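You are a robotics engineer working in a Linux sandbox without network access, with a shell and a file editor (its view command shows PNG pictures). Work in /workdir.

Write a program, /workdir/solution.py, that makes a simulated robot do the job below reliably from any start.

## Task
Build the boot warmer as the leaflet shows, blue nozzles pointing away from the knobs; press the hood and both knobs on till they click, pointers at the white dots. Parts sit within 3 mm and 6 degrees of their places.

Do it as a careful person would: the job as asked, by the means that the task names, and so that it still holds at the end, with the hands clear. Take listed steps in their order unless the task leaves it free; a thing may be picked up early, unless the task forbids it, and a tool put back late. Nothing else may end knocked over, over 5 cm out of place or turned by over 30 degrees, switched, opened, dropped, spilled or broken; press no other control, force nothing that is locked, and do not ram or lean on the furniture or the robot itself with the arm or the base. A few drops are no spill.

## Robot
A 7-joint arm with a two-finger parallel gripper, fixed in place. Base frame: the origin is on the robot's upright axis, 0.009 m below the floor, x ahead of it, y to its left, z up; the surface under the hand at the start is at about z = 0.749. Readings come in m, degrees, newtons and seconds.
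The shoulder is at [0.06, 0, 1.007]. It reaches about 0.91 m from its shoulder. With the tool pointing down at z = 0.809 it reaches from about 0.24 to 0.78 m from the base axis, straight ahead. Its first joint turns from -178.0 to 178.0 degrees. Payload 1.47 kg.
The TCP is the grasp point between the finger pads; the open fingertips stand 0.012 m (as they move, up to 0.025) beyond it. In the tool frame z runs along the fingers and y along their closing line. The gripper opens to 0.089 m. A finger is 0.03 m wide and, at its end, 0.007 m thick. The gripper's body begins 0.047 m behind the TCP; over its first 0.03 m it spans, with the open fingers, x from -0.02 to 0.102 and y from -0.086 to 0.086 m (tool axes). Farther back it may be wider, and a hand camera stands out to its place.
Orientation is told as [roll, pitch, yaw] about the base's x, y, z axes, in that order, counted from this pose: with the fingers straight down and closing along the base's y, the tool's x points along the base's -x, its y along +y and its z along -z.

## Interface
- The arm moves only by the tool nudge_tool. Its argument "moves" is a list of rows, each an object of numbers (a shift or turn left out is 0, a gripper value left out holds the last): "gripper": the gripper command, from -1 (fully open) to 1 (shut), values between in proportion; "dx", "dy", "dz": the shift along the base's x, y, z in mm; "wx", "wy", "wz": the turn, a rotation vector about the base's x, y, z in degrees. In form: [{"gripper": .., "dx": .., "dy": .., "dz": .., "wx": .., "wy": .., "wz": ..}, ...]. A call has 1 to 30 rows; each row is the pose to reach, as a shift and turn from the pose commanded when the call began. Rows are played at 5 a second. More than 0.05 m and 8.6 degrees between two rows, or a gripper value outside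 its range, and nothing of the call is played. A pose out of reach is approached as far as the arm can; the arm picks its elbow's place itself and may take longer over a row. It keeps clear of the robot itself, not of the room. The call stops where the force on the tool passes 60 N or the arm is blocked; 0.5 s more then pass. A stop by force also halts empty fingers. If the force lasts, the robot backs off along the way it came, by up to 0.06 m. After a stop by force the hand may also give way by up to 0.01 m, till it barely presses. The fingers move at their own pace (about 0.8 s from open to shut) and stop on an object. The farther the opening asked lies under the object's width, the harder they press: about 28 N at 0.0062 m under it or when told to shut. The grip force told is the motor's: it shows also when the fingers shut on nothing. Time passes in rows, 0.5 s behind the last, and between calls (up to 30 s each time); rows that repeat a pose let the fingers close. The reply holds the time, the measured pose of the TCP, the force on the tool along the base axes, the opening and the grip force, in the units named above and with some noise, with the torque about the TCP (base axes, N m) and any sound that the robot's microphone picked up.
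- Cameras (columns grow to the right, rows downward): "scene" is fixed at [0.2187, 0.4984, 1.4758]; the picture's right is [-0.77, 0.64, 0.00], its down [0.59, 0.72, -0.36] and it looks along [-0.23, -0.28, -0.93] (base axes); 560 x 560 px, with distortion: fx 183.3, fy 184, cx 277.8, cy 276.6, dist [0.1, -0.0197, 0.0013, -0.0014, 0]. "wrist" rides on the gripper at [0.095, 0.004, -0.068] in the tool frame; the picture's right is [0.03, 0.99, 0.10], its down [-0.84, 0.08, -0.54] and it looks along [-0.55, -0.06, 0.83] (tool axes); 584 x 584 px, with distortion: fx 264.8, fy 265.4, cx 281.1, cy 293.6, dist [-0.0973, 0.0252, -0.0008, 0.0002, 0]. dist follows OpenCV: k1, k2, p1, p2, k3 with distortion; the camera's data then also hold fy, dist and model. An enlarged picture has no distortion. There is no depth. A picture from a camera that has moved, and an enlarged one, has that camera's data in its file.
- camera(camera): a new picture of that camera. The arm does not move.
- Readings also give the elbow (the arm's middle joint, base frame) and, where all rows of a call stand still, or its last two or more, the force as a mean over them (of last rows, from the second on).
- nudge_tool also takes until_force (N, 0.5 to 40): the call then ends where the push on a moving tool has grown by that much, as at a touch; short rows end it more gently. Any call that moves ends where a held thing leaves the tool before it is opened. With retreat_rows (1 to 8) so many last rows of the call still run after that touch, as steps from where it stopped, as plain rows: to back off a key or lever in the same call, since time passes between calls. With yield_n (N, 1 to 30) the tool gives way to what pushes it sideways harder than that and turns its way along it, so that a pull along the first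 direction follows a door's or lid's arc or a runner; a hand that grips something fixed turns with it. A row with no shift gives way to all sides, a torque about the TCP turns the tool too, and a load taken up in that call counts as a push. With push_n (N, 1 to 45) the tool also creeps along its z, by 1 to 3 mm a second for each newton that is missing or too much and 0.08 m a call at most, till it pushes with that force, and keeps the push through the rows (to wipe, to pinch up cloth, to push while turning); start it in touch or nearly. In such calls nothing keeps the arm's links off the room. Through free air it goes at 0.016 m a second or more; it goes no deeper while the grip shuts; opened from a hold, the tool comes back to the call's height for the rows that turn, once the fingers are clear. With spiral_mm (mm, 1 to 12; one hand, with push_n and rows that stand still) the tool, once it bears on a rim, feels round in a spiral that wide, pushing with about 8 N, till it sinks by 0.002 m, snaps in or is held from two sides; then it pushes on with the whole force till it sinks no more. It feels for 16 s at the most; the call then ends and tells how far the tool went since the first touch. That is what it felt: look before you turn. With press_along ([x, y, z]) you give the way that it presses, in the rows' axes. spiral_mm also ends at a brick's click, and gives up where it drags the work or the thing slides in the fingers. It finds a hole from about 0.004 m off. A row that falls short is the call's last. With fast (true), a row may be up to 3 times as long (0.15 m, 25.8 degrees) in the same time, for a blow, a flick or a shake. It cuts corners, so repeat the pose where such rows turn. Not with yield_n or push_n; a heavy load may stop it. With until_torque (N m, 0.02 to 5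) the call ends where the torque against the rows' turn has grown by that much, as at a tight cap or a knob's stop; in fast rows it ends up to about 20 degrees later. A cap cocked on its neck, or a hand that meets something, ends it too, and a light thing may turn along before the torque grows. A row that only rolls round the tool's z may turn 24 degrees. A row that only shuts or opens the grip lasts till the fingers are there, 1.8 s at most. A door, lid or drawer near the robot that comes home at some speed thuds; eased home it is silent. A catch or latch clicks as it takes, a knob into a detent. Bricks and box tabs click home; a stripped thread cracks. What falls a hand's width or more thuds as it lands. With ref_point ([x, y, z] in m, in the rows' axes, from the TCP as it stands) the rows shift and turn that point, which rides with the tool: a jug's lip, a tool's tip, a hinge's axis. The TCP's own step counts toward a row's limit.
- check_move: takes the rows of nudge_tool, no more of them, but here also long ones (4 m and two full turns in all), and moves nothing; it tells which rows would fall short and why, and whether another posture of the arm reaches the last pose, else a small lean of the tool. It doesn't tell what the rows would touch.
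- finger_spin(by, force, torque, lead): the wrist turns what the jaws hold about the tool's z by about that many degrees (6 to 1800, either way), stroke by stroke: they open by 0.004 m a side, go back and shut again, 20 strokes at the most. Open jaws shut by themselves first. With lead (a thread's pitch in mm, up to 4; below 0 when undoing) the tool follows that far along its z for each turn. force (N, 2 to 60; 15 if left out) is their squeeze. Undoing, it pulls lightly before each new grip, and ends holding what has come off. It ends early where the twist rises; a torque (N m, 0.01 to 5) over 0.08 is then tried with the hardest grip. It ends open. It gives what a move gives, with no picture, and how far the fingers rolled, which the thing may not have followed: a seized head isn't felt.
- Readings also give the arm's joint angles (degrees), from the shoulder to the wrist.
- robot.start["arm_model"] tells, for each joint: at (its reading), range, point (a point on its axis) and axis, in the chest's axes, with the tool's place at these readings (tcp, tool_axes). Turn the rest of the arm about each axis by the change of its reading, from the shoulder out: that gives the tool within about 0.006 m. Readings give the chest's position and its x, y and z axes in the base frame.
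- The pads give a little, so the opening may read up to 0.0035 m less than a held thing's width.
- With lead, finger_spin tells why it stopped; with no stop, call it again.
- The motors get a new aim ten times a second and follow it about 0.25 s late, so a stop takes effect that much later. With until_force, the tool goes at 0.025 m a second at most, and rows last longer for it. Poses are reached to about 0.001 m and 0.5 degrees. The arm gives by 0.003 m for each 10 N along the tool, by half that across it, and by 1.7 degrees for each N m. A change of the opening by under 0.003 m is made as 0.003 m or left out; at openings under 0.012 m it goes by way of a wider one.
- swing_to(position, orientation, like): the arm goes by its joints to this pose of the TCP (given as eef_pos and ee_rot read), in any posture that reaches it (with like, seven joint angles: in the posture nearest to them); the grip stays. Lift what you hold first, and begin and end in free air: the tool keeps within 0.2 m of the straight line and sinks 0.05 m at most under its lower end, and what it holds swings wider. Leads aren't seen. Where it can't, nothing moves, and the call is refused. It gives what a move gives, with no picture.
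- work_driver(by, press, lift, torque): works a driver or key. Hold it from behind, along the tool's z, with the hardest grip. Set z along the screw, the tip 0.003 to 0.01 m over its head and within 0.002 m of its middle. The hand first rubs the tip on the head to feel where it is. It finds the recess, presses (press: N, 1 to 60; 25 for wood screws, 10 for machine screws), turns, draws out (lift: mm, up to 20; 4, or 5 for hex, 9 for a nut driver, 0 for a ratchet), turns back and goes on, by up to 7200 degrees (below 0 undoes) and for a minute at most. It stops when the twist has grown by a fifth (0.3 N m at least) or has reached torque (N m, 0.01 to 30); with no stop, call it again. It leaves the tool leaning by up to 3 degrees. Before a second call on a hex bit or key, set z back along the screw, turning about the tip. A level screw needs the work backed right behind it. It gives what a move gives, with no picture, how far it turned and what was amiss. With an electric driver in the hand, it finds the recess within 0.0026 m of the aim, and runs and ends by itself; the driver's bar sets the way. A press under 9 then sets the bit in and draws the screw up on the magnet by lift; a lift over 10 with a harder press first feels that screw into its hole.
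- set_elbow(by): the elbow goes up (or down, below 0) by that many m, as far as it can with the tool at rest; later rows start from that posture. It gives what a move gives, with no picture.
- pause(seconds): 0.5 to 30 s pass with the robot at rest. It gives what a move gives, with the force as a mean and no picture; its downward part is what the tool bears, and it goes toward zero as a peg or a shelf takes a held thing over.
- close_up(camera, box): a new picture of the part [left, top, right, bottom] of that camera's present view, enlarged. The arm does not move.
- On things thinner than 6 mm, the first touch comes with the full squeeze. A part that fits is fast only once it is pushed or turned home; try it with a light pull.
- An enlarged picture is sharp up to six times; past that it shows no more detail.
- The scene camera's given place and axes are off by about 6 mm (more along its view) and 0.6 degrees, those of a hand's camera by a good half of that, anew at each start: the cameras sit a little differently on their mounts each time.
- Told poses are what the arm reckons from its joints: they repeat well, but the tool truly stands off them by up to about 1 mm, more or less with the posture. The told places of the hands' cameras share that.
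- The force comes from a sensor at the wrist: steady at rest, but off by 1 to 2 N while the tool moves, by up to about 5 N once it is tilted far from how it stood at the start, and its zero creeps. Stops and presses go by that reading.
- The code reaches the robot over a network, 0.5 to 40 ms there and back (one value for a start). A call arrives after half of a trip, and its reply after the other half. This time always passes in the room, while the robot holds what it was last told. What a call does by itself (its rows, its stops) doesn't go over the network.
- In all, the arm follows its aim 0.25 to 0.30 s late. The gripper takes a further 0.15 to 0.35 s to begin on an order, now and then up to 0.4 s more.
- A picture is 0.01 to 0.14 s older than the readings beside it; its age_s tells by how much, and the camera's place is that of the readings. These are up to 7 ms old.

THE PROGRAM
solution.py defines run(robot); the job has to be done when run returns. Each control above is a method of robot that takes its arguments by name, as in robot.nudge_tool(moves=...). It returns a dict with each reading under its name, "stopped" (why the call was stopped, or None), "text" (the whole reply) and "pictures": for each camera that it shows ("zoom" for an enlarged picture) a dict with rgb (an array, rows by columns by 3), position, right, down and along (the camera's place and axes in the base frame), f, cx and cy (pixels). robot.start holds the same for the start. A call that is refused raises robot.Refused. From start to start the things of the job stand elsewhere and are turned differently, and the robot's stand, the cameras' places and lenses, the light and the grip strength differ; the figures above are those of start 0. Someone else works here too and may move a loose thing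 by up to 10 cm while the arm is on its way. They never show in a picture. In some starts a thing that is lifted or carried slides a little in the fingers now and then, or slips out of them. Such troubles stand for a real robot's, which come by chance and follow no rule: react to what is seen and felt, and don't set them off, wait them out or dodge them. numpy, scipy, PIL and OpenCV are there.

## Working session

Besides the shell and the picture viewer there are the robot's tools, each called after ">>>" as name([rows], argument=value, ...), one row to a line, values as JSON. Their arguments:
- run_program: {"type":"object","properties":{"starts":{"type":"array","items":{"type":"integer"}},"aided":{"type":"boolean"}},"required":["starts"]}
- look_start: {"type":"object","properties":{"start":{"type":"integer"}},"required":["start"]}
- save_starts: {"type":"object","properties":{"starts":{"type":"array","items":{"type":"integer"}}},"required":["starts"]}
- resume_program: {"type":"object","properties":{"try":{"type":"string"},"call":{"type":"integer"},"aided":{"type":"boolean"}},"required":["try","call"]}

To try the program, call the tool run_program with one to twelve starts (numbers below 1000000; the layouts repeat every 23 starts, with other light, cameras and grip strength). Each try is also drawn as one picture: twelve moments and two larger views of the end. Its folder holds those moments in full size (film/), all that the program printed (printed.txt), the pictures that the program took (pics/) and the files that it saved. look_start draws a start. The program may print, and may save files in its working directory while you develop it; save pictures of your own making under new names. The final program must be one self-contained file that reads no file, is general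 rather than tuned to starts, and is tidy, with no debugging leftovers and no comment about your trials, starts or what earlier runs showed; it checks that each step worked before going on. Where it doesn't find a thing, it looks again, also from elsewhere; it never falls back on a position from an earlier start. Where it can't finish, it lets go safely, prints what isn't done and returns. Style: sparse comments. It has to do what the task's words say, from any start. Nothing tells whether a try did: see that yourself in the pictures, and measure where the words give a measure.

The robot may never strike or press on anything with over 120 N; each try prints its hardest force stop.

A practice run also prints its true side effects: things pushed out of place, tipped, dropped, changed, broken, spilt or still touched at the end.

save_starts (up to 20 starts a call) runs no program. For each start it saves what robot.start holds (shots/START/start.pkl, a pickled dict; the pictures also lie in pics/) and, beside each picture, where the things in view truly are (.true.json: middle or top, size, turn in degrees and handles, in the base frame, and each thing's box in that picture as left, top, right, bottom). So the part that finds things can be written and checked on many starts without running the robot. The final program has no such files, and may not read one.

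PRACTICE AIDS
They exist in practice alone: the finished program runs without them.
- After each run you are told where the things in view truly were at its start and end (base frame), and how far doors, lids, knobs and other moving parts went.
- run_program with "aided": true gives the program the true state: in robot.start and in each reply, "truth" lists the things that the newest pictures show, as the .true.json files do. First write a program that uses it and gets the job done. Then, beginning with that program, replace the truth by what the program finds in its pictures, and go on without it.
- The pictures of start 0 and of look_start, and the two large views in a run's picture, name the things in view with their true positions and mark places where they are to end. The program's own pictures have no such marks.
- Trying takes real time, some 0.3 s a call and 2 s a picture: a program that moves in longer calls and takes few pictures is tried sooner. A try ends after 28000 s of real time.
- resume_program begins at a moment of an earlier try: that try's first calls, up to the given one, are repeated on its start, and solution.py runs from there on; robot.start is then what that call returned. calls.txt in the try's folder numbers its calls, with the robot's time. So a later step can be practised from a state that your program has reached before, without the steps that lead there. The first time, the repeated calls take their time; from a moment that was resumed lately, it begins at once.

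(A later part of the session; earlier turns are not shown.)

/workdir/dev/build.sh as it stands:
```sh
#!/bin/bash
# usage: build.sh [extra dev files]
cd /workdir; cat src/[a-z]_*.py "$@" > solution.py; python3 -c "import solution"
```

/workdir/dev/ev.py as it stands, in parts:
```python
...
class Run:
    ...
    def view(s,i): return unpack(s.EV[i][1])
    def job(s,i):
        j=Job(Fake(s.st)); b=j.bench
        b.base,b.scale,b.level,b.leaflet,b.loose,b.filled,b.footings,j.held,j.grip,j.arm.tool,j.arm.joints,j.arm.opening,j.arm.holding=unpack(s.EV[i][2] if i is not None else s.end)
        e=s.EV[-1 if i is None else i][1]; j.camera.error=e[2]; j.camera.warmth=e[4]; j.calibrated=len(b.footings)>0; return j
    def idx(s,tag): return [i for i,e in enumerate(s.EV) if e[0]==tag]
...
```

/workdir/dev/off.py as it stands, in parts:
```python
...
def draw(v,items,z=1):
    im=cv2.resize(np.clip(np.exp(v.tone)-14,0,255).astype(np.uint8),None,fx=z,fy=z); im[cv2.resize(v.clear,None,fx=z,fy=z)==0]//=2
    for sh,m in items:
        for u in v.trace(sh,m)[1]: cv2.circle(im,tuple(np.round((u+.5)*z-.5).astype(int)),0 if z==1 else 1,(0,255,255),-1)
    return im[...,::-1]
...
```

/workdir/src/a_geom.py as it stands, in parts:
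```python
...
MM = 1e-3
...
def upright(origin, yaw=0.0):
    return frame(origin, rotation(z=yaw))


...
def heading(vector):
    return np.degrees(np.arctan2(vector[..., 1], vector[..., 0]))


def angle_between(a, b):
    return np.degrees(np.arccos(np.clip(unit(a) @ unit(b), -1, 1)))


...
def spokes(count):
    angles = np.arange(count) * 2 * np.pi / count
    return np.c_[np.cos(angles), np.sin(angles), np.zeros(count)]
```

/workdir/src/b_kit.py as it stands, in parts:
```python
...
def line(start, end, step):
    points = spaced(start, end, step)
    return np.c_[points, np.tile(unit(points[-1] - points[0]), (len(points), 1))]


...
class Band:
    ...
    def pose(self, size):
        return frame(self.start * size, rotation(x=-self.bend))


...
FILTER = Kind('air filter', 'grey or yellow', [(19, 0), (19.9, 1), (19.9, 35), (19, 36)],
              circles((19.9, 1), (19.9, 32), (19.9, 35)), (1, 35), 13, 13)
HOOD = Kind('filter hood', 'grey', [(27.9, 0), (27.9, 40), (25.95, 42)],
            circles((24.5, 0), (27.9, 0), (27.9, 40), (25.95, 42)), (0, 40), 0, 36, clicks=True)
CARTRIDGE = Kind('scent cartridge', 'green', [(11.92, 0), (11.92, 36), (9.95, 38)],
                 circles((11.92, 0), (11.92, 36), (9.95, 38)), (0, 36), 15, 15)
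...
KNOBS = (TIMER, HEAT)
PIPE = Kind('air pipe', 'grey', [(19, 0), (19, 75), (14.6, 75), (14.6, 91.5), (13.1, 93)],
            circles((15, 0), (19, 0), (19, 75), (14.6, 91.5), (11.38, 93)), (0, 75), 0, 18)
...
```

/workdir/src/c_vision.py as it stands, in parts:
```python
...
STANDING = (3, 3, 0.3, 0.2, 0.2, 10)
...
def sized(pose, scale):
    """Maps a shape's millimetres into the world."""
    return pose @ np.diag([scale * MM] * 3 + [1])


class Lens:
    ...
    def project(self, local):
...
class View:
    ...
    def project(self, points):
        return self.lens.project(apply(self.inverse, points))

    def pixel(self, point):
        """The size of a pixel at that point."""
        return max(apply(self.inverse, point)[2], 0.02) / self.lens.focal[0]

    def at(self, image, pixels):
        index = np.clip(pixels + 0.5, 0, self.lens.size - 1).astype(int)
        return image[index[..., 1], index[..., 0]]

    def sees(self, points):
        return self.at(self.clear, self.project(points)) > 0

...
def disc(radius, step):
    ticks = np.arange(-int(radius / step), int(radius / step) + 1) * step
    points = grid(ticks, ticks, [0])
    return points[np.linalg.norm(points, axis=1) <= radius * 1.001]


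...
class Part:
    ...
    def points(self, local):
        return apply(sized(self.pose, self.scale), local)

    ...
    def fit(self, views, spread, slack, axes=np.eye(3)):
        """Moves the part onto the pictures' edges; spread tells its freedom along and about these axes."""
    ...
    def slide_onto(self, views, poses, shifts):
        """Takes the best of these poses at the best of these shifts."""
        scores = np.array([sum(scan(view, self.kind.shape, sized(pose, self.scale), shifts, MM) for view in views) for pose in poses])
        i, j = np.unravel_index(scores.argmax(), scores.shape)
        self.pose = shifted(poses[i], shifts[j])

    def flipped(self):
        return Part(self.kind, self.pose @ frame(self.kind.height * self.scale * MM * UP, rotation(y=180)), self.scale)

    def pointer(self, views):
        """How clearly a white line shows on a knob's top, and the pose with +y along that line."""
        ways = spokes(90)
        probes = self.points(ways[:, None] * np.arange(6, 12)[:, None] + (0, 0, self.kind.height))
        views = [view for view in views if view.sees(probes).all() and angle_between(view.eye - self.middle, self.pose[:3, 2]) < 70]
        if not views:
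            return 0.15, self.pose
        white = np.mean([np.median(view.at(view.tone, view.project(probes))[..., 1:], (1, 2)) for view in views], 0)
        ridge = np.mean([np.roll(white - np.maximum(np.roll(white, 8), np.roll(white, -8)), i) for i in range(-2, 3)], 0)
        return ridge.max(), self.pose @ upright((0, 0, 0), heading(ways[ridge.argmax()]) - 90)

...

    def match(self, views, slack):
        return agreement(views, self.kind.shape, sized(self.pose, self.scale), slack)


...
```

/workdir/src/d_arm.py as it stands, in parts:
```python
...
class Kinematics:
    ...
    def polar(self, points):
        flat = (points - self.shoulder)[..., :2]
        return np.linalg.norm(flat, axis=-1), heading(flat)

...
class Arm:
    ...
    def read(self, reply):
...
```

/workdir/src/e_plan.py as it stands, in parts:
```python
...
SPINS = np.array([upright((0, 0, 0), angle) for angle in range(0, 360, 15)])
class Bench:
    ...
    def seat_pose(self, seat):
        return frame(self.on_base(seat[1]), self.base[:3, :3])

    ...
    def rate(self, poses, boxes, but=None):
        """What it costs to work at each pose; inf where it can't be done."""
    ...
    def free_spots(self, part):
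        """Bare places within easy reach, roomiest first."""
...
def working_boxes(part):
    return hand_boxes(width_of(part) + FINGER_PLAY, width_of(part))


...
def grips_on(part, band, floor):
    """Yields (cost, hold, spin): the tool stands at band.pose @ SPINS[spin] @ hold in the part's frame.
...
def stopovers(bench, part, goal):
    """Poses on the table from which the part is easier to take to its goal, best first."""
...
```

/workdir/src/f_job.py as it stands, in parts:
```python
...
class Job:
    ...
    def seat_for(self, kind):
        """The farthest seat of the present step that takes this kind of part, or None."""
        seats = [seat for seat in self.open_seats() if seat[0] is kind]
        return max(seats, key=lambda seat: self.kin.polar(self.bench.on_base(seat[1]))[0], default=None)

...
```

>>> run_program(starts=[46,49])

```text
start 46: the program ran to its end; ended at 433 s after 353 calls; force stops 0; side effects: none; picture: runs/013_start46/film.png
truly, at the start (base frame, m): blower base middle [0.301, 0.466, 0.786], turned -38.0 degrees; air pipe middle [-0.046, 0.474, 0.796], turned 134.0 degrees; air pipe middle [0.006, 0.636, 0.796], turned -84.0 degrees; air pipe middle [0.017, 0.501, 0.796], turned -49.0 degrees; air pipe middle [0.532, 0.376, 0.796], turned -24.0 degrees; air pipe middle [0.439, 0.584, 0.796], turned -30.0 degrees; air pipe middle [0.44, 0.207, 0.796], turned 118.0 degrees; glove nozzle middle [-0.026, 0.729, 0.79], turned 0.0 degrees; boot nozzle middle [0.551, 0.454, 0.786], turned 34.0 degrees; glove nozzle middle [0.159, 0.63, 0.79], turned -46.0 degrees; boot nozzle middle [0.549, 0.203, 0.786], turned -116.0 degrees; air filter middle [0.203, 0.363, 0.767], turned -1.0 degrees; scent cartridge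 middle [0.196, 0.296, 0.768], turned 86.0 degrees; filter hood middle [0.334, 0.251, 0.77], turned -168.0 degrees; timer knob middle [0.452, 0.133, 0.758], turned 141.0 degrees; heat knob middle [0.295, 0.204, 0.758], turned 57.0 degrees
truly, at the end (base frame, m): blower base middle [0.301, 0.466, 0.786], turned -38.0 degrees; air pipe middle [-0.046, 0.474, 0.796], turned 134.0 degrees; air pipe middle [0.006, 0.636, 0.796], turned -84.0 degrees; air pipe middle [0.017, 0.501, 0.796], turned -49.0 degrees; air pipe middle [0.532, 0.376, 0.796], turned -24.0 degrees; air pipe middle [0.439, 0.584, 0.796], turned -30.0 degrees; air pipe middle [0.44, 0.207, 0.796], turned 118.0 degrees; glove nozzle middle [-0.026, 0.729, 0.79], turned 0.0 degrees; boot nozzle middle [0.551, 0.454, 0.786], turned 34.0 degrees; glove nozzle middle [0.159, 0.63, 0.79], turned -46.0 degrees; boot nozzle middle [0.549, 0.203, 0.786], turned -116.0 degrees; scent cartridge middle [0.196, 0.296, 0.768], turned 86.0 degrees; filter hood middle [0.192, 0.499, 0.827], turned 138.0 degrees; timer knob middle [0.452, 0.133, 0.758], turned 141.0 degrees; heat knob middle [0.295, 0.204, 0.758], turned 57.0 degrees
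87 err [-2.54  4.81  9.85 -0.09  0.12 -0.01] n7 [0s]
  choose sc0.84 ti0.69 he0.74 pi0.86 pi0.84 pi0.86 pi0.86 pi0.80 pi0.82 gl0.85 gl0.81 bo0.89 bo0.80 miss [] next 
  locate_parts #307 loose 13 filled 2 [5s]
  next_part #307 == scent cartridge r0.33 b65 tilt -0 t366 [2s]
  inspect #312 [  0.08  -0.82  38.32  -0.24 179.98   0.19] m0.91 [0s]
Looking again: the scent cartridge cannot be gripped.
  adopt_base #348 True base [301.48 466.7  749.5 ] yaw -38.5 s 1.0087 err [-2.54  4.81  9.85 -0.09  0.12 -0.01] n7 [0s]
  choose sc0.84 ti0.67 he0.73 pi0.86 pi0.84 pi0.84 pi0.84 pi0.78 pi0.80 gl0.81 gl0.85 bo0.89 bo0.79 miss [] next 
  locate_parts #348 loose 13 filled 2 [5s]
  next_part #348 == scent cartridge r0.33 b65 tilt -0 t416 [2s]
  inspect #353 [  0.16  -1.12  38.34  -0.24 179.98   0.17] m0.90 [0s]
Looking again: the scent cartridge cannot be gripped.
                                                                                                                                                                                                                                                                                                                                                                                                                                                                                                                                                                                                                                                                                                                                                                                                                                                                                                                                                                                                                                                                                                                                                                                                                                                                                                                                                                                                                                                                                                                                                                                                 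                                                               
END filled 2 calls 353 t 432 cpu 75

start 49: the program ran to its end; ended at 406 s after 339 calls; force stops 0; side effects: none; picture: runs/013_start49/film.png
truly, at the start (base frame, m): blower base middle [0.329, 0.524, 0.784], turned -40.0 degrees; air pipe middle [0.61, 0.32, 0.794], turned -79.0 degrees; air pipe middle [0.597, 0.464, 0.794], turned 170.0 degrees; air pipe middle [0.021, 0.611, 0.794], turned -2.0 degrees; air pipe middle [0.422, 0.678, 0.794], turned -93.0 degrees; air pipe middle [0.162, 0.682, 0.794], turned -112.0 degrees; air pipe middle [0.602, 0.241, 0.794], turned -81.0 degrees; glove nozzle middle [-0.031, 0.711, 0.787], turned -168.0 degrees; boot nozzle middle [0.089, 0.816, 0.783], turned 143.0 degrees; glove nozzle middle [0.485, 0.252, 0.787], turned 166.0 degrees; boot nozzle middle [0.017, 0.496, 0.783], turned 145.0 degrees; air filter middle [0.144, 0.451, 0.764], turned 36.0 degrees; scent cartridge middle [0.215, 0.396, 0.765], turned -113.0 degrees; filter hood middle [0.263, 0.332, 0.767], turned -31.0 degrees; timer knob middle [0.498, 0.394, 0.754], turned 179.0 degrees; heat knob middle [0.348, 0.333, 0.754], turned -82.0 degrees
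truly, at the end (base frame, m): blower base middle [0.329, 0.524, 0.784], turned -40.0 degrees; air pipe middle [0.61, 0.32, 0.794], turned -79.0 degrees; air pipe middle [0.597, 0.464, 0.794], turned 170.0 degrees; air pipe middle [0.021, 0.611, 0.794], turned -2.0 degrees; air pipe middle [0.422, 0.678, 0.794], turned -93.0 degrees; air pipe middle [0.162, 0.682, 0.794], turned -112.0 degrees; air pipe middle [0.602, 0.241, 0.794], turned -81.0 degrees; glove nozzle middle [-0.031, 0.711, 0.787], turned -168.0 degrees; boot nozzle middle [0.089, 0.816, 0.783], turned 143.0 degrees; glove nozzle middle [0.485, 0.252, 0.787], turned 166.0 degrees; boot nozzle middle [0.017, 0.496, 0.783], turned 145.0 degrees; scent cartridge middle [0.215, 0.396, 0.765], turned -113.0 degrees; filter hood middle [0.216, 0.56, 0.826], turned 5.0 degrees; timer knob middle [0.498, 0.394, 0.754], turned 179.0 degrees; heat knob middle [0.348, 0.333, 0.754], turned -82.0 degrees
8 -1.62 -0.04 -0.02 -0.28 -0.33] n7 [0s]
  choose sc0.74 ti0.72 he0.68 pi0.84 pi0.86 pi0.85 pi0.86 pi0.85 pi0.78 gl0.80 gl0.84 bo0.77 bo0.83 miss [] next 
  locate_parts #294 loose 13 filled 2 [5s]
  next_part #294 == scent cartridge r0.43 b69 tilt -0 t343 [2s]
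  inspect #299 [   0.99    0.61   39.92    0.16 -179.92    0.06] m0.90 [0s]
Looking again: the scent cartridge cannot be gripped.
  adopt_base #334 True base [328.22 525.04 745.19] yaw -39.5 s 1.0509 err [ 4.68 -1.62 -0.04 -0.02 -0.28 -0.33] n7 [0s]
  choose sc0.71 ti0.71 he0.70 pi0.84 pi0.86 pi0.85 pi0.84 pi0.85 pi0.79 gl0.81 gl0.83 bo0.76 bo0.84 miss [] next 
  locate_parts #334 loose 13 filled 2 [5s]
  next_part #334 == scent cartridge r0.43 b69 tilt -0 t390 [2s]
  inspect #339 [   0.37   -1.51   39.85    0.21 -179.93   -0.14] m0.88 [0s]
Looking again: the scent cartridge cannot be gripped.
                                                                                                                                                                                                                                                                                                                                                                                                                                                                                                                                                                                                                                                                                                                                                                                                                                                                                                                                                                                                                                                                                                                                                                                                                                                                                                                                                                                                                                                                                                                                                                                                                                                                
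END filled 2 calls 339 t 406 cpu 70
```

```bash
cd /workdir && grep -v '^ *$' runs/013_start46/printed.txt | head -40 | cut -c1-190; cat > /tmp/a.py <<'E'
exec(open('/workdir/dev/ev.py').read())
ims=[]
for n in ('013_start46','013_start49'):
    R=Run(n); i=R.idx('inspect')[-1]; v=R.view(i); j=R.job(i)
    p=[p for p in j.bench.loose if p.kind is CARTRIDGE][0]
    p.slide_onto([v],[p.pose],disc(.008,.001)); p.fit([v],STANDING,1.5*MM); o=p.flipped(); o.fit([v],STANDING,2*MM)
    print([ (round(p.match([v],s*MM),2),round(o.match([v],s*MM),2)) for s in (.1,.3,.5)], v.pixel(p.middle))
    ims+=[cv2.resize(draw(v,[(q.kind.shape,sized(q.pose,q.scale))],2),(500,500),interpolation=cv2.INTER_AREA) for q in (p,o)]
cv2.imwrite('/workdir/v/a.png',np.vstack([np.hstack(ims[:2]),np.hstack(ims[2:])]))
E
python3 /tmp/a.py
```

```text
  adopt_base #37 True base [300.29 467.17 754.98] yaw -38.3 s 1.0083 err [-3.44  4.94  4.13 -0.11  0.15 -0.13] n7 [0s]
  adopt_base #62 True base [301.15 466.35 749.26] yaw -38.4 s 1.0087 err [-2.53  4.33 10.24 -0.18  0.13 -0.03] n12 [0s]
  adopt_base #62 True base [301.18 466.38 749.5 ] yaw -38.4 s 1.0087 err [-2.54  4.81  9.85 -0.09  0.12 -0.01] n12 [0s]
  choose fi0.86 ho0.85 sc0.85 ti0.64 he0.70 pi0.85 pi0.84 pi0.84 pi0.82 pi0.78 pi0.79 gl0.82 gl0.83 bo0.90 bo0.80 miss [] next 
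  locate_parts #62 loose 15 filled 0 [9s]
  next_part #62 == air filter r0.39 b68 tilt -0 t64 [1s]
  inspect #68 [-0.01 -1.03 -0.06 -0.01  0.03  0.04] m0.81 [0s]
  measure_grip #78 [-0.53  0.09  0.67  0.12  1.16 -0.08] m0.73 [0s]
  measure_seat #78 (-105, -42, 56.0) [ 0.   -0.1   0.1   0.   -0.    0.02] m0.82 [0s]
  press #96 F 4 sank 9.7 of 11.7 [0s]
  insert #96 True foot [ 0.65 -0.68  0.03] click False q[ 69.  18.   6. 115.  -2.  49.  40.] [0s]
  measure_seated #99 air filter [ 0.31 -0.55 -0.  ] tilt 1.1 m0.89 [0s]
  next_part #99 == filter hood r0.37 b43 tilt -0 t114 [1s]
  inspect #105 [-0.5   0.17  0.21  0.02 -0.02  0.04] m0.93 [0s]
  measure_grip #115 [-0.09  0.36 15.83  0.01  0.48 -0.  ] m0.91 [0s]
  measure_grip #122 [-0.01  0.   -0.33 -0.01  0.07  0.  ] m0.90 [0s]
  measure_seat #122 (-105, -42, 56.0) [ 0.07  0.02  0.18  0.   -0.02  0.1 ] m0.68 [0s]
  insert #128 True foot [-0.39  0.24  1.74] click False q[  46.   18.   31.  116.  -13.   49. -132.] [0s]
  measure_seated #131 filter hood [ 0.25  1.49 -0.  ] tilt 0.2 m0.88 [0s]
    #142 t173 {} p[191.6 499.9 872.6] F[-1.1 -1.1  9. ] o0.0 heard: snap
  press #143 F 9 sank 1.4 of 4.2 [0s]
  press_home #144 True click True [0s]
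  measure_seated #145 filter hood [ 0.56  0.73 -0.  ] tilt 0.1 m0.89 [0s]
  next_part #145 == scent cartridge r0.33 b65 tilt -0 t176 [2s]
  inspect #151 [ -0.13  -0.56  38.31  -0.1  179.96   0.19] m0.90 [0s]
Looking again: the scent cartridge cannot be gripped.
  adopt_base #186 True base [301.44 466.88 749.5 ] yaw -38.5 s 1.0087 err [-2.54  4.81  9.85 -0.09  0.12 -0.01] n7 [0s]
  choose sc0.82 ti0.70 he0.73 pi0.86 pi0.84 pi0.86 pi0.85 pi0.81 pi0.79 gl0.84 gl0.80 bo0.88 bo0.80 miss [] next 
  locate_parts #186 loose 13 filled 2 [4s]
  next_part #186 == scent cartridge r0.33 b65 tilt -0 t220 [1s]
  inspect #191 [  0.    -1.24  38.35  -0.18 179.99   0.15] m0.90 [0s]
Looking again: the scent cartridge cannot be gripped.
  adopt_base #227 True base [301.39 466.85 749.5 ] yaw -38.4 s 1.0087 err [-2.54  4.81  9.85 -0.09  0.12 -0.01] n7 [0s]
  choose sc0.84 ti0.67 he0.76 pi0.87 pi0.85 pi0.83 pi0.84 pi0.76 pi0.81 gl0.82 gl0.83 bo0.88 bo0.82 miss [] next air pi0.36
  locate_parts #227 loose 13 filled 2 [5s]
  next_part #227 == scent cartridge r0.33 b65 tilt -0 t265 [2s]
  inspect #232 [  0.17  -1.01  38.34  -0.2  179.94   0.2 ] m0.91 [0s]
Looking again: the scent cartridge cannot be gripped.
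  adopt_base #267 True base [301.55 466.63 749.5 ] yaw -38.5 s 1.0087 err [-2.54  4.81  9.85 -0.09  0.12 -0.01] n7 [0s]
  choose sc0.81 ti0.73 he0.70 pi0.87 pi0.84 pi0.81 pi0.87 pi0.86 pi0.77 gl0.84 gl0.81 bo0.88 bo0.78 miss [] next 
[(np.float64(0.7), np.float64(0.46)), (np.float64(0.89), np.float64(0.88)), (np.float64(0.89), np.float64(0.9))] 0.00011293452676101956
[(np.float64(0.68), np.float64(0.64)), (np.float64(0.83), np.float64(0.85)), (np.float64(0.86), np.float64(0.87))] 0.0001277787668879471
```

View /workdir/v/a.png

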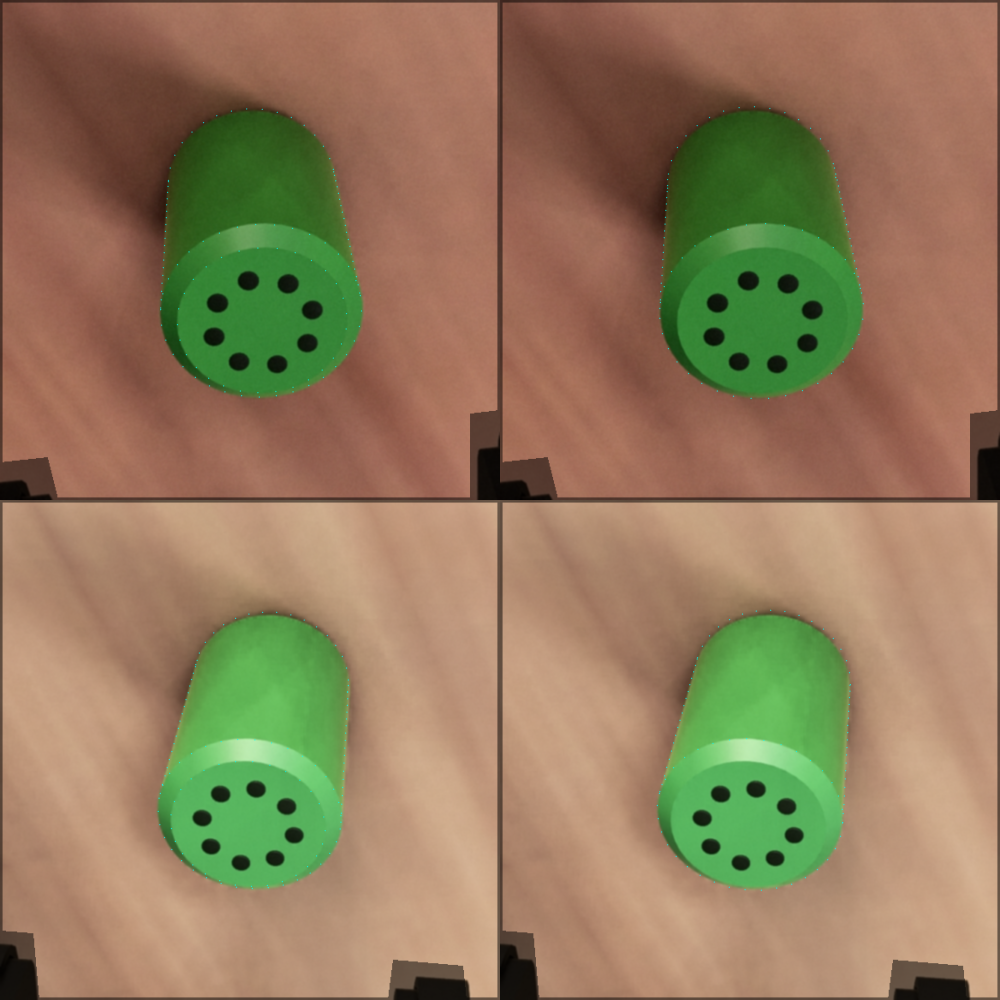

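```bash
cd /workdir && cat > /tmp/a.py <<'E'
exec(open('/workdir/dev/ev.py').read())
ims=[]
for n in ('013_start46','013_start49'):
    R=Run(n); i=R.idx('inspect')[1]; v=R.view(i); j=R.job(i)
    p=[p for p in j.bench.loose if p.kind is HOOD][0]
    p.slide_onto([v],[p.pose],disc(.008,.001)); p.fit([v],STANDING,1.5*MM); o=p.flipped(); o.fit([v],STANDING,2*MM)
    print([ (float(round(p.match([v],s*MM),2)),float(round(o.match([v],s*MM),2))) for s in (.1,.3,.5)], v.pixel(p.middle))
    ims+=[cv2.resize(draw(v,[(q.kind.shape,sized(q.pose,q.scale))],1),(400,400),interpolation=cv2.INTER_AREA) for q in (p,)]
    ims+=[cv2.resize(draw(R.view(R.idx('place')[2]),[],1),(400,400),interpolation=cv2.INTER_AREA)]
cv2.imwrite('/workdir/v/a.png',np.vstack([np.hstack(ims[:2]),np.hstack(ims[2:])]))
E
python3 /tmp/a.py
```

```text
[(0.79, 0.31), (0.89, 0.51), (0.93, 0.64)] 0.00016134570191911918
[(0.86, 0.29), (0.91, 0.45), (0.93, 0.56)] 0.0001735295462411698
```

View /workdir/v/a.png

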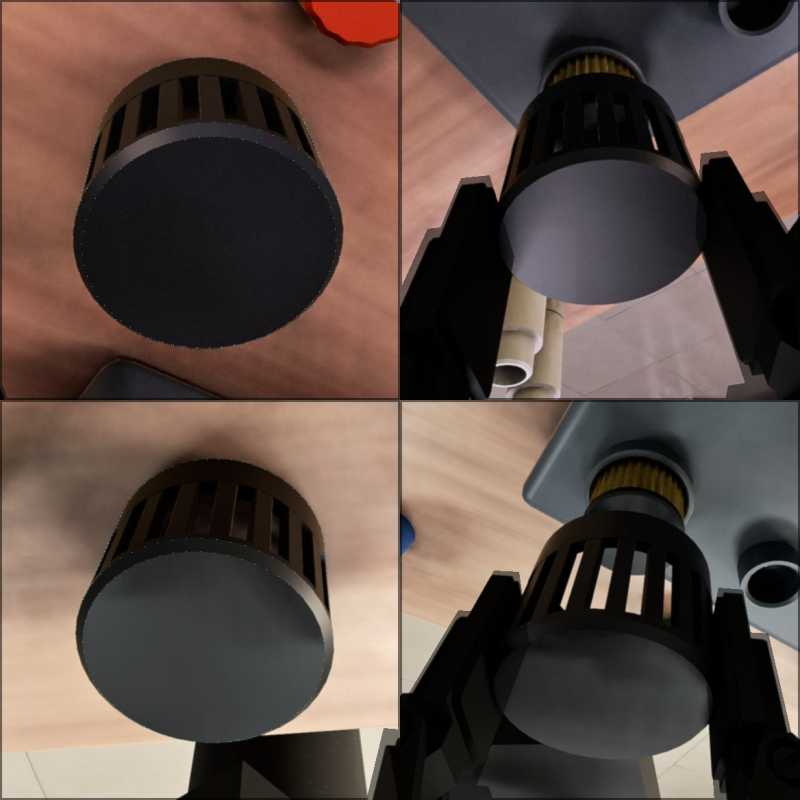

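```bash
cd /workdir && python3 - <<'E'
import re
p='src/c_vision.py'; s=open(p).read()
old=s[s.index("    def pointer(self, views):"):s.index("    def match(self, views, slack):")]
new='''    def top_tones(self, views, radii):
        """The brightness on 90 spokes of the top at these radii, or None if no view faces the top."""
        probes = self.points(spokes(90)[:, None] * np.array(radii)[:, None] + (0, 0, self.kind.height))
        tones = [np.median(view.at(view.tone, view.project(probes))[..., 1:], (1, 2)) for view in views
                 if view.sees(probes).all() and angle_between(view.eye - self.middle, self.pose[:3, 2]) < 70]
        return np.mean(tones, 0) if tones else None

    def pointer(self, views):
        """How clearly a white line shows on a knob's top, and the pose with +y along that line."""
        white = self.top_tones(views, range(6, 12))
        if white is None:
            return 0.15, self.pose
        ridge = np.mean([np.roll(white - np.maximum(np.roll(white, 8), np.roll(white, -8)), i) for i in range(-2, 3)], 0)
        return ridge.max(), self.pose @ upright((0, 0, 0), 4 * ridge.argmax() - 90)

    def vents(self, views):
        """How clearly the ring of dark holes shows on a cartridge's top, and the pose."""
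        ring = self.top_tones(views, [5.9])
        return 0.4 if ring is None else np.ptp(np.percentile(ring, (20, 80))), self.pose

    def find_top(self, views, spread):
        """Decides which end is the top, for parts whose ends look much alike, and where a pointer points."""
        other = self.flipped()
        if self.kind in (*KNOBS, CARTRIDGE):
            mark = Part.pointer if self.kind in KNOBS else Part.vents
            self.pose = max(mark(self, views), mark(other, views), key=lambda found: found[0])[1]
            self.fit(views, spread, MM)
        elif self.kind in (HOOD, PIPE):
            other.fit(views, spread, 2 * MM)
            if other.match(views, 0.5 * MM) > self.match(views, 0.5 * MM):
                self.pose = other.pose
        elif self.kind is FILTER and self.tilt > 100:
            self.pose = other.pose

'''
open(p,'w').write(s.replace(old,new))
E
cat > /tmp/a.py <<'E'
exec(open('/workdir/dev/ev.py').read())
for n in ('013_start46','013_start49'):
    R=Run(n); i=R.idx('inspect')[-1]; v=R.view(i); j=R.job(i)
    p=[p for p in j.bench.loose if p.kind is CARTRIDGE][0]
    p.slide_onto([v],[p.pose],disc(.008,.001)); p.fit([v],STANDING,1.5*MM)
    print([float(np.ptp(np.percentile(p.top_tones([v],[r]),(20,80))).round(2)) for r in (4,5,5.5,5.9,6.3,7,8)], p.flipped().vents([v])[0])
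E
python3 /tmp/a.py; dev/build.sh dev/dbg.py
```

```text
[0.02, 1.02, 1.21, 1.2, 1.19, 0.88, 0.02] 0.4
[0.01, 0.98, 1.33, 1.34, 1.34, 0.91, 0.02] 0.4
```

>>> run_program(starts=[46,49])

```text
start 46: the program ran to its end; ended at 970 s after 751 calls; force stops 0; side effects: none; picture: runs/014_start46/film.png
truly, at the start (base frame, m): blower base middle [0.301, 0.466, 0.786], turned -38.0 degrees; air pipe middle [-0.046, 0.474, 0.796], turned 134.0 degrees; air pipe middle [0.006, 0.636, 0.796], turned -84.0 degrees; air pipe middle [0.017, 0.501, 0.796], turned -49.0 degrees; air pipe middle [0.532, 0.376, 0.796], turned -24.0 degrees; air pipe middle [0.439, 0.584, 0.796], turned -30.0 degrees; air pipe middle [0.44, 0.207, 0.796], turned 118.0 degrees; glove nozzle middle [-0.026, 0.729, 0.79], turned 0.0 degrees; boot nozzle middle [0.551, 0.454, 0.786], turned 34.0 degrees; glove nozzle middle [0.159, 0.63, 0.79], turned -46.0 degrees; boot nozzle middle [0.549, 0.203, 0.786], turned -116.0 degrees; air filter middle [0.203, 0.363, 0.767], turned -1.0 degrees; scent cartridge middle [0.196, 0.296, 0.768], turned 86.0 degrees; filter hood middle [0.334, 0.251, 0.77], turned -168.0 degrees; timer knob middle [0.452, 0.133, 0.758], turned 141.0 degrees; heat knob middle [0.295, 0.204, 0.758], turned 57.0 degrees
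truly, at the end (base frame, m): blower base middle [0.301, 0.466, 0.786], turned -38.0 degrees; air pipe middle [0.244, 0.566, 0.928], turned 111.0 degrees; air pipe middle [0.3, 0.522, 0.852], turned -123.0 degrees; air pipe middle [0.41, 0.433, 0.852], turned -105.0 degrees; air pipe middle [0.355, 0.477, 0.852], turned 58.0 degrees; air pipe middle [0.244, 0.565, 0.852], turned 37.0 degrees; air pipe middle [0.41, 0.434, 0.928], turned -160.0 degrees; glove nozzle middle [0.3, 0.522, 0.922], turned -23.0 degrees; boot nozzle middle [0.251, 0.575, 0.994], turned -38.0 degrees; glove nozzle middle [0.356, 0.477, 0.922], turned -71.0 degrees; boot nozzle middle [0.583, 0.274, 0.768], turned 127.0 degrees; scent cartridge middle [0.253, 0.451, 0.825], turned 78.0 degrees; filter hood middle [0.192, 0.499, 0.827], turned -147.0 degrees; timer knob middle [0.313, 0.403, 0.816], turned -37.0 degrees; heat knob middle [0.364, 0.362, 0.816], turned -37.0 degrees; leaflet middle [0.6, 0.646, 0.875], turned -45.0 degrees
hoose  miss ['boot nozzle'] next boot n0.36
  choose  miss ['boot nozzle', 'boot nozzle'] next boot n0.36
  confirm #686 boot nozzle False False [0s]
  choose bo~0.75 miss ['boot nozzle'] next 
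  confirm #701 boot nozzle True at [571.79 273.48 767.88] tilt 97 m0.74 [0s]
  locate_parts #701 loose 1 filled 14 [4s]
Looking again: found no boot nozzle that can be taken.
  adopt_base #736 True base [301.13 466.55 749.64] yaw -38.5 s 1.0085 err [-2.4   4.88  9.83 -0.08  0.1   0.01] n7 [6s]
  choose  miss ['boot nozzle'] next boot n0.33
  choose  miss ['boot nozzle', 'boot nozzle'] next boot n0.33
  confirm #736 boot nozzle False False [0s]
  choose bo~0.76 miss ['boot nozzle'] next 
  confirm #751 boot nozzle True at [571.88 273.54 768.36] tilt 97 m0.85 [0s]
  locate_parts #751 loose 1 filled 14 [5s]
Looking again: found no boot nozzle that can be taken.
                                                                                                                                                                                                                                                                                                                                                                                                                                                                                                                                                                                                                                                                                                                                                                                                                                                                                                                                                                                                                                                                                                                                                                                                                                                                                                                                                                                                                                                                                                                                                                                                                                                                
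END filled 14 calls 751 t 970 cpu 123

start 49: the program ran to its end; ended at 757 s after 582 calls; force stops 0; side effects: the hand isn't clear of wr boot1; picture: runs/014_start49/film.png
truly, at the start (base frame, m): blower base middle [0.329, 0.524, 0.784], turned -40.0 degrees; air pipe middle [0.61, 0.32, 0.794], turned -79.0 degrees; air pipe middle [0.597, 0.464, 0.794], turned 170.0 degrees; air pipe middle [0.021, 0.611, 0.794], turned -2.0 degrees; air pipe middle [0.422, 0.678, 0.794], turned -93.0 degrees; air pipe middle [0.162, 0.682, 0.794], turned -112.0 degrees; air pipe middle [0.602, 0.241, 0.794], turned -81.0 degrees; glove nozzle middle [-0.031, 0.711, 0.787], turned -168.0 degrees; boot nozzle middle [0.089, 0.816, 0.783], turned 143.0 degrees; glove nozzle middle [0.485, 0.252, 0.787], turned 166.0 degrees; boot nozzle middle [0.017, 0.496, 0.783], turned 145.0 degrees; air filter middle [0.144, 0.451, 0.764], turned 36.0 degrees; scent cartridge middle [0.215, 0.396, 0.765], turned -113.0 degrees; filter hood middle [0.263, 0.332, 0.767], turned -31.0 degrees; timer knob middle [0.498, 0.394, 0.754], turned 179.0 degrees; heat knob middle [0.348, 0.333, 0.754], turned -82.0 degrees
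truly, at the end (base frame, m): blower base middle [0.329, 0.524, 0.784], turned -40.0 degrees; air pipe middle [0.442, 0.489, 0.852], turned -28.0 degrees; air pipe middle [0.328, 0.582, 0.852], turned 130.0 degrees; air pipe middle [0.271, 0.629, 0.931], turned -56.0 degrees; air pipe middle [0.272, 0.629, 0.852], turned -117.0 degrees; air pipe middle [0.385, 0.535, 0.852], turned -91.0 degrees; air pipe middle [0.442, 0.488, 0.931], turned 15.0 degrees; glove nozzle middle [0.328, 0.582, 0.925], turned 137.0 degrees; boot nozzle middle [0.279, 0.638, 1.0], turned -40.0 degrees; glove nozzle middle [0.385, 0.535, 0.925], turned 22.0 degrees; boot nozzle middle [0.45, 0.497, 1.0], turned -39.0 degrees; air filter middle [0.216, 0.561, 0.822], turned 12.0 degrees; scent cartridge middle [0.278, 0.509, 0.824], turned -152.0 degrees; filter hood middle [0.216, 0.56, 0.826], turned 20.0 degrees; timer knob middle [0.34, 0.458, 0.814], turned -41.0 degrees; heat knob middle [0.392, 0.415, 0.814], turned -38.0 degrees
90 tilt -10 t684 [1s]
  inspect #541 [-0.3   0.11  0.11  0.11  0.01  0.34] m0.92 [0s]
  measure_grip #551 [-0.79  0.32  0.17  0.01  0.01  0.12] m0.84 [0s]
  measure_seat #551 (-105, 42, 206.0) [-0.18 -0.32  0.38 -0.03 -0.05  0.26] m0.74 [1s]
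  insert #553 True foot [0.1  0.49 0.23] click False q[ 82.  32. -14.  72.   4.  68.  19.] [0s]
  measure_seated #556 boot nozzle [ 0.15  0.34 -0.31] tilt 0.1 m0.93 [0s]
  next_part #556 == boot nozzle r0.51 b94 tilt -10 t714 [1s]
  inspect #561 [ 0.21 -0.22  0.2   0.1   0.    0.35] m0.91 [0s]
  measure_grip #572 [ 0.3   0.15 -0.62  0.02 -0.42  0.04] m0.80 [0s]
  measure_seat #572 (105, 42, 206.0) [ 0.21  0.21  0.44 -0.01  0.04  0.19] m0.77 [1s]
  insert #578 True foot [ 0.53  0.21 -0.15] click False q[ 76.  22. -29.  89.  12.  61.  -6.] [0s]
  measure_seated #582 boot nozzle [0.1  0.29 0.57] tilt 0.3 m0.90 [0s]
                                                                                                                                                                                                                                                                                                                                                                                                                                                                                                                                                                                                                                                                                                                                                                                                                                                                                                                                                                                                                                                                                                                                                                                                                                                                                                                                                                                                                                                                                                                                                                                                                                                                
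END filled 15 calls 582 t 757 cpu 66
```

```bash
cd /workdir && grep -v '^ *$' runs/014_start46/printed.txt | grep -v 'inspect\|measure_seat \|adopt' | sed -n '16,110p' | cut -c1-150 | sed 's/ \[.s\]$//'
```

```text
  next_part #140 == scent cartridge r0.33 b65 tilt -0 t176
  measure_grip #156 [-0.34  0.71  0.34 -0.03 -0.75 -0.01] m0.91
  press #176 F 13 sank 2.9 of 14.4
  insert #176 True foot [-0.88  0.28  9.52] click False q[ 64.  12.   4. 121.  -2.  48. 137.]
  measure_seated #179 scent cartridge [ 0.26 10.74  0.  ] tilt 0.6 m0.91
  press #205 F 33 sank 9.0 of 12.1
  press_home #206 True click False
  measure_seated #207 scent cartridge [0.76 1.99 0.  ] tilt 0.8 m0.83
  next_part #207 == timer knob r0.41 b19 tilt -0 t250
  measure_grip #224 [-0.38  0.49 -0.35  0.09 -0.03  0.75] m0.90
  insert #230 True foot [0.26 0.16 2.68] click False q[ 36.  12.  22. 126.  -7.  43. -20.]
  measure_seated #233 timer knob [0.31 2.79 0.43] tilt 0.2 m0.93
    #247 t305 {} p[312.9 403.1 849.3] F[-1.3 -1.4 17.2] o0.0 heard: snap
  press #248 F 17 sank 1.1 of 4.8
  press_home #249 True click True
  measure_seated #250 timer knob [0.78 0.83 1.54] tilt 0.4 m0.90
  next_part #250 == heat knob r0.31 b41 tilt -0 t308
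  measure_grip #268 [ 0.7   0.62  0.21 -0.11 -0.25  1.5 ] m0.90
  insert #274 True foot [-0.41  0.29  2.33] click False q[  65.   12.  -15.  126.    5.   43. -112.]
  measure_seated #277 heat knob [0.05 2.72 1.1 ] tilt 0.5 m0.92
    #291 t362 {} p[365.  363.3 849.2] F[-2.1 -0.1 17.6] o0.0 heard: snap
  press #292 F 17 sank 0.9 of 4.8
  press_home #293 True click True
  measure_seated #294 heat knob [0.19 0.9  1.57] tilt 0.2 m0.92
  next_part #294 == air pipe r0.70 b57 tilt -10 t365
  measure_grip #310 [-0.19  0.58 -0.64  0.   -0.06  0.01] m0.88
  insert #313 True foot [-0.36  0.06  0.16] click False q[ 61.  23.  13. 106. -13.  43.  30.]
  measure_seated #316 air pipe [0.35 0.09 0.  ] tilt 0.1 m0.91
  next_part #316 == air pipe r0.64 b95 tilt -10 t399
  measure_grip #332 [-0.09  0.53  0.41 -0.06 -0.02 -0.61] m0.84
  insert #338 True foot [ 0.57  0.23 -0.36] click False q[ 69.  25.  -8. 101.  16.  55. -89.]
  measure_seated #341 air pipe [0.26 0.16 0.  ] tilt 0.0 m0.88
  next_part #341 == air pipe r0.60 b39 tilt -0 t435
  measure_grip #356 [ 0.14  0.43  0.95  0.19  0.08 -0.01] m0.89
  insert #362 True foot [ 0.38  0.1  -0.28] click False q[ 46.  24.  14. 102.  -7.  55.  86.]
  measure_seated #365 air pipe [0.07 0.17 0.  ] tilt 0.1 m0.90
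  next_part #365 == air pipe r0.50 b95 tilt -10 t471
  measure_grip #380 [ 0.96  0.49  0.02  0.14 -0.16  1.42] m0.86
  insert #386 True foot [-0.09 -0.1  -0.22] click False q[  61.   23.  -16.  103.   20.   57. -107.]
  measure_seated #389 air pipe [ 0.37  0.14 -0.  ] tilt 0.0 m0.88
  next_part #389 == glove nozzle r0.73 b97 tilt -20 t507
  measure_grip #404 [ 0.57  0.76 -0.27  0.04  0.01  0.83] m0.76
  insert #407 True foot [-0.08  0.79  0.31] click False q[ 65.  14.  -5. 112.  24.  44. -67.]
  measure_seated #410 glove nozzle [0.93 0.12 0.  ] tilt 0.1 m0.92
  next_part #410 == glove nozzle r0.64 b81 tilt -0 t538
  measure_grip #425 [-0.06  0.54 -0.01  0.06  0.08  0.  ] m0.63
  insert #427 True foot [ 0.01  0.73 -0.35] click False q[ 64.  20.  -6. 100.   2.  61. -54.]
  measure_seated #431 glove nozzle [0.78 0.3  0.  ] tilt 0.1 m0.87
  next_part #431 == air pipe r0.49 b103 tilt -20 t570
  measure_grip #446 [ 0.3   0.68 -0.26  0.02  0.14  0.39] m0.84
  insert #452 True foot [-0.44  0.31  0.09] click False q[  71.   25.   -8.   89.   25.   69. -102.]
  measure_seated #455 air pipe [0.53 0.17 0.  ] tilt 0.1 m0.87
  next_part #455 == air pipe r0.43 b29 tilt -0 t606
  measure_grip #470 [-0.25  0.44  0.76  0.45  0.   -0.  ] m0.88
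  insert #476 True foot [-0.43  0.67  0.02] click False q[37. 19. 16. 97. -6. 66. 78.]
  measure_seated #480 air pipe [0.34 0.18 0.  ] tilt 0.1 m0.88
  next_part #480 == boot nozzle r0.67 b42 tilt -0 t644
  measure_grip #495 [ 0.59  0.34  0.53 -0.04 -0.24  0.13] m0.79
  insert #497 True foot [0.15 0.49 0.08] click False q[74. 24. -3. 82.  1. 74. 20.]
  measure_seated #500 boot nozzle [0.05 0.27 0.82] tilt 0.1 m0.93
  next_part #500 == boot nozzle r0.52 b24 tilt -0 t676
Looking again: the boot nozzle is not where it was.
  choose bo0.88 miss [] next 
  locate_parts #540 loose 1 filled 14
  next_part #540 == boot nozzle r0.58 b21 tilt -0 t717
    #551 t744 {} p[ 480.2  377.9 1006. ] F[-0.3  0.6 -0.2] o0.0 heard: thud | stopped in row 12: the held thing left the tool
Looking again: the part slipped out of the fingers.
  choose  miss ['boot nozzle'] next boot n0.36
  choose  miss ['boot nozzle', 'boot nozzle'] next boot n0.36
  confirm #586 boot nozzle False False
  choose bo~0.76 miss ['boot nozzle'] next 
  confirm #601 boot nozzle True at [571.87 273.3  767.56] tilt 97 m0.79
  locate_parts #601 loose 1 filled 14
Looking again: found no boot nozzle that can be taken.
  choose  miss ['boot nozzle'] next 
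  choose  miss ['boot nozzle', 'boot nozzle'] next 
  confirm #636 boot nozzle False False
  choose bo~0.75 miss ['boot nozzle'] next 
  confirm #651 boot nozzle True at [572.13 273.74 768.42] tilt 97 m0.75
  locate_parts #651 loose 1 filled 14
Looking again: found no boot nozzle that can be taken.
  choose  miss ['boot nozzle'] next boot n0.36
  choose  miss ['boot nozzle', 'boot nozzle'] next boot n0.36
  confirm #686 boot nozzle False False
  choose bo~0.75 miss ['boot nozzle'] next 
  confirm #701 boot nozzle True at [571.79 273.48 767.88] tilt 97 m0.74
  locate_parts #701 loose 1 filled 14
Looking again: found no boot nozzle that can be taken.
  choose  miss ['boot nozzle'] next boot n0.33
  choose  miss ['boot nozzle', 'boot nozzle'] next boot n0.33
  confirm #736 boot nozzle False False
  choose bo~0.76 miss ['boot nozzle'] next 
  confirm #751 boot nozzle True at [571.88 273.54 768.36] tilt 97 m0.85
  locate_parts #751 loose 1 filled 14
Looking again: found no boot nozzle that can be taken.
```

View /workdir/runs/014_start46/film.png

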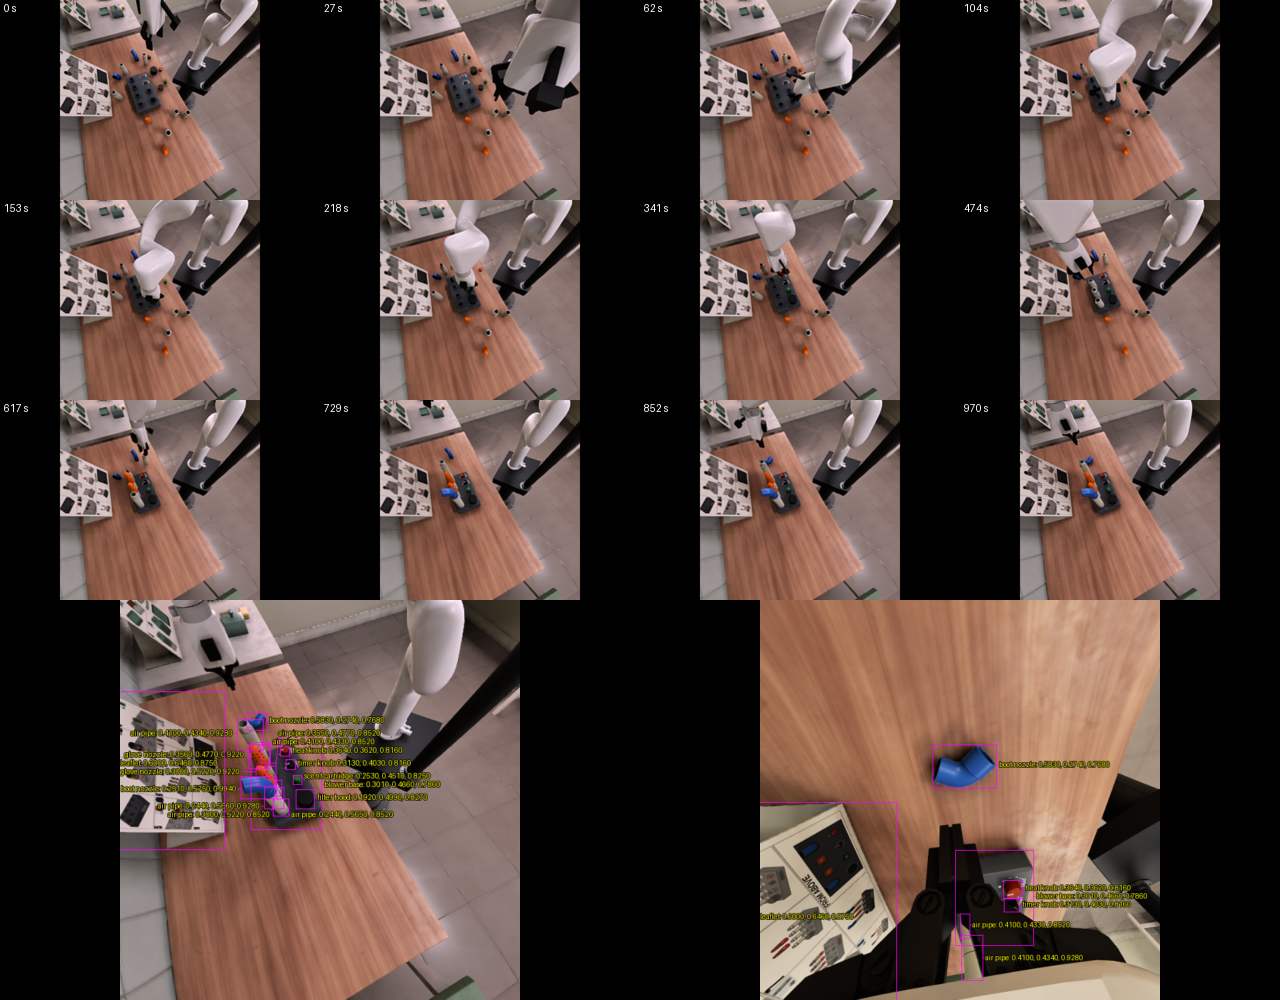

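```bash
cd /workdir && cat > /tmp/a.py <<'E'
exec(open('/workdir/dev/ev.py').read())
R=Run('014_start46'); j=R.job(None); b=j.bench; p=b.loose[0]
print(p.pose, j.kin.polar(p.middle), heading(p.pose[:3,2]))
boxes=working_boxes(p)
for bi,band in enumerate(p.kind.bands):
    o=list(grips_on(p,band,0))
    print('band',bi,len(o))
    for c,h,s in o:
        g=band.pose(p.scale*MM)@SPINS[s]@h
        r=b.rate((p.pose@g)[None],boxes,p)[0]
        if np.isfinite(r): print(round(c,1),s*15,round(np.degrees(np.arctan2(-h[2,0],-h[2,2]))),h[:3,3]*1e3,round(r,1), b.rate((b.seat_pose(j.seat_for(p.kind))@g)[None],boxes,p))
print(b.free_spots(p)); print(len(list(stopovers(b,p,b.seat_pose(j.seat_for(p.kind))))))
E
python3 /tmp/a.py | head -60
```

```text
[[-0.1   0.99 -0.03  0.57]
 [ 0.12  0.05  0.99  0.24]
 [ 0.99  0.09 -0.12  0.77]
 [ 0.    0.    0.    1.  ]] (np.float64(0.5804979342401636), np.float64(28.09894266341023)) 92.01535545492983
band 0 0
band 1 88
8.3 15 -135 [20.  0. 11.] 1.1 [inf]
5.7 0 -90 [18.  0. 14.] 0.6 [inf]
5.4 0 -90 [16.  0. 14.] 0.8 [inf]
5.7 15 -90 [18.  0. 14.] 0.6 [inf]
5.4 15 -90 [16.  0. 14.] 0.7 [inf]
7.4 30 -90 [20.  0. 22.] 1.3 [inf]
11.0 345 -90 [22.  0. 15.] 1.1 [inf]
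11.0 165 90 [-22.   0.  15.] 1.2 [inf]
5.4 180 90 [-16.   0.  14.] 1.6 [inf]
5.7 180 90 [-18.   0.  14.] 1.5 [inf]
7.4 210 90 [-20.   0.  22.] 1.9 [inf]
[array([0.52, 0.26, 0.75]), array([0.57, 0.35, 0.75]), array([0.48, 0.17, 0.75])]
36
```

```bash
cd /workdir && cat dev/t_plan.py; ls shots | head -50 | tr '\n' ' '; ls runs | tr '\n' ' '
```

```text
exec(open('/workdir/dev/off.py').read())
for n in map(int,sys.argv[1:]):
    st=pickle.load(open(f'/workdir/shots/{n}/start.pkl','rb')); T=json.load(open(f'/workdir/shots/{n}/pics/000_scene.true.json'))['things']
    kin=Kinematics(st); B=Bench(kin); s=B.scale=T[0]['size'][0]/.3; B.base=tpose(T[0],s)
    B.loose=[Part(KN[x['name']],tpose(x,s),s) for x in T[1:]]; o=[]; t0=time.time()
    if n<12:
        T2,_,V,_=load(n+46); W=V[:3]
        for v in W: truecal(v,T2,s)
        P=B.places(.012,.4,1.05,70); P[:,2]=T2[0]['foot_top_z'][0]
        B.leaflet=spot_leaflet(W,P); o.append('L' if B.leaflet is not None else 'NOLEAF')
    for step in STEPS:
        for seat in step:
            k=seat[0]; c=[p for p in B.loose if p.kind is k]; goal=B.seat_pose(seat)
            if c:
                p=max(c,key=lambda p:kin.polar(p.middle)[0]); r=plan_move(B,p,[goal],k.sunk*s*MM)
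                while r is None:
                    B.footings=[x['centre'] for x in T]
                    q=plan_move(B,p,stopovers(B,p,goal))
                    if q is None: break
                    o.append('[stage %.1f]'%q[0]); p.pose=q[2]; r=plan_move(B,p,[goal],k.sunk*s*MM)
                    if len(o)>22: break
                B.loose.remove(p)
                if r is None: o.append('%s NONE(r%.2f)'%(k.name[:5],kin.polar(p.middle)[0]))
                else:
                    g=r[1]; o.append('%s %.1f/%d'%(k.name.split()[k in (PIPE,FILTER,HOOD)][:2],r[0],round(np.degrees(np.arctan2(-g[2,0],-g[2,2]))))+('M' if abs(g[2,1])>.05 else ''))
            B.filled.append(seat)
    print(n,'s%.2f'%s,' '.join(o),'%.0fs'%(time.time()-t0),flush=True)
0 1 10 11 12 13 14 15 16 17 18 19 2 20 21 22 23 24 25 26 27 28 29 3 30 31 32 33 34 35 36 37 38 39 4 5 6 7 8 9 002_start1 004_start5 005_start5 006_start5 007_start5 008_start46 008_start47 008_start48 008_start49 008_start50 008_start51 008_start52 008_start53 008_start54 008_start55 008_start56 008_start57 009_start46 010_start46 010_start49 011_start46 012_start46 012_start49 013_start46 013_start49 014_start46 014_start49 
```

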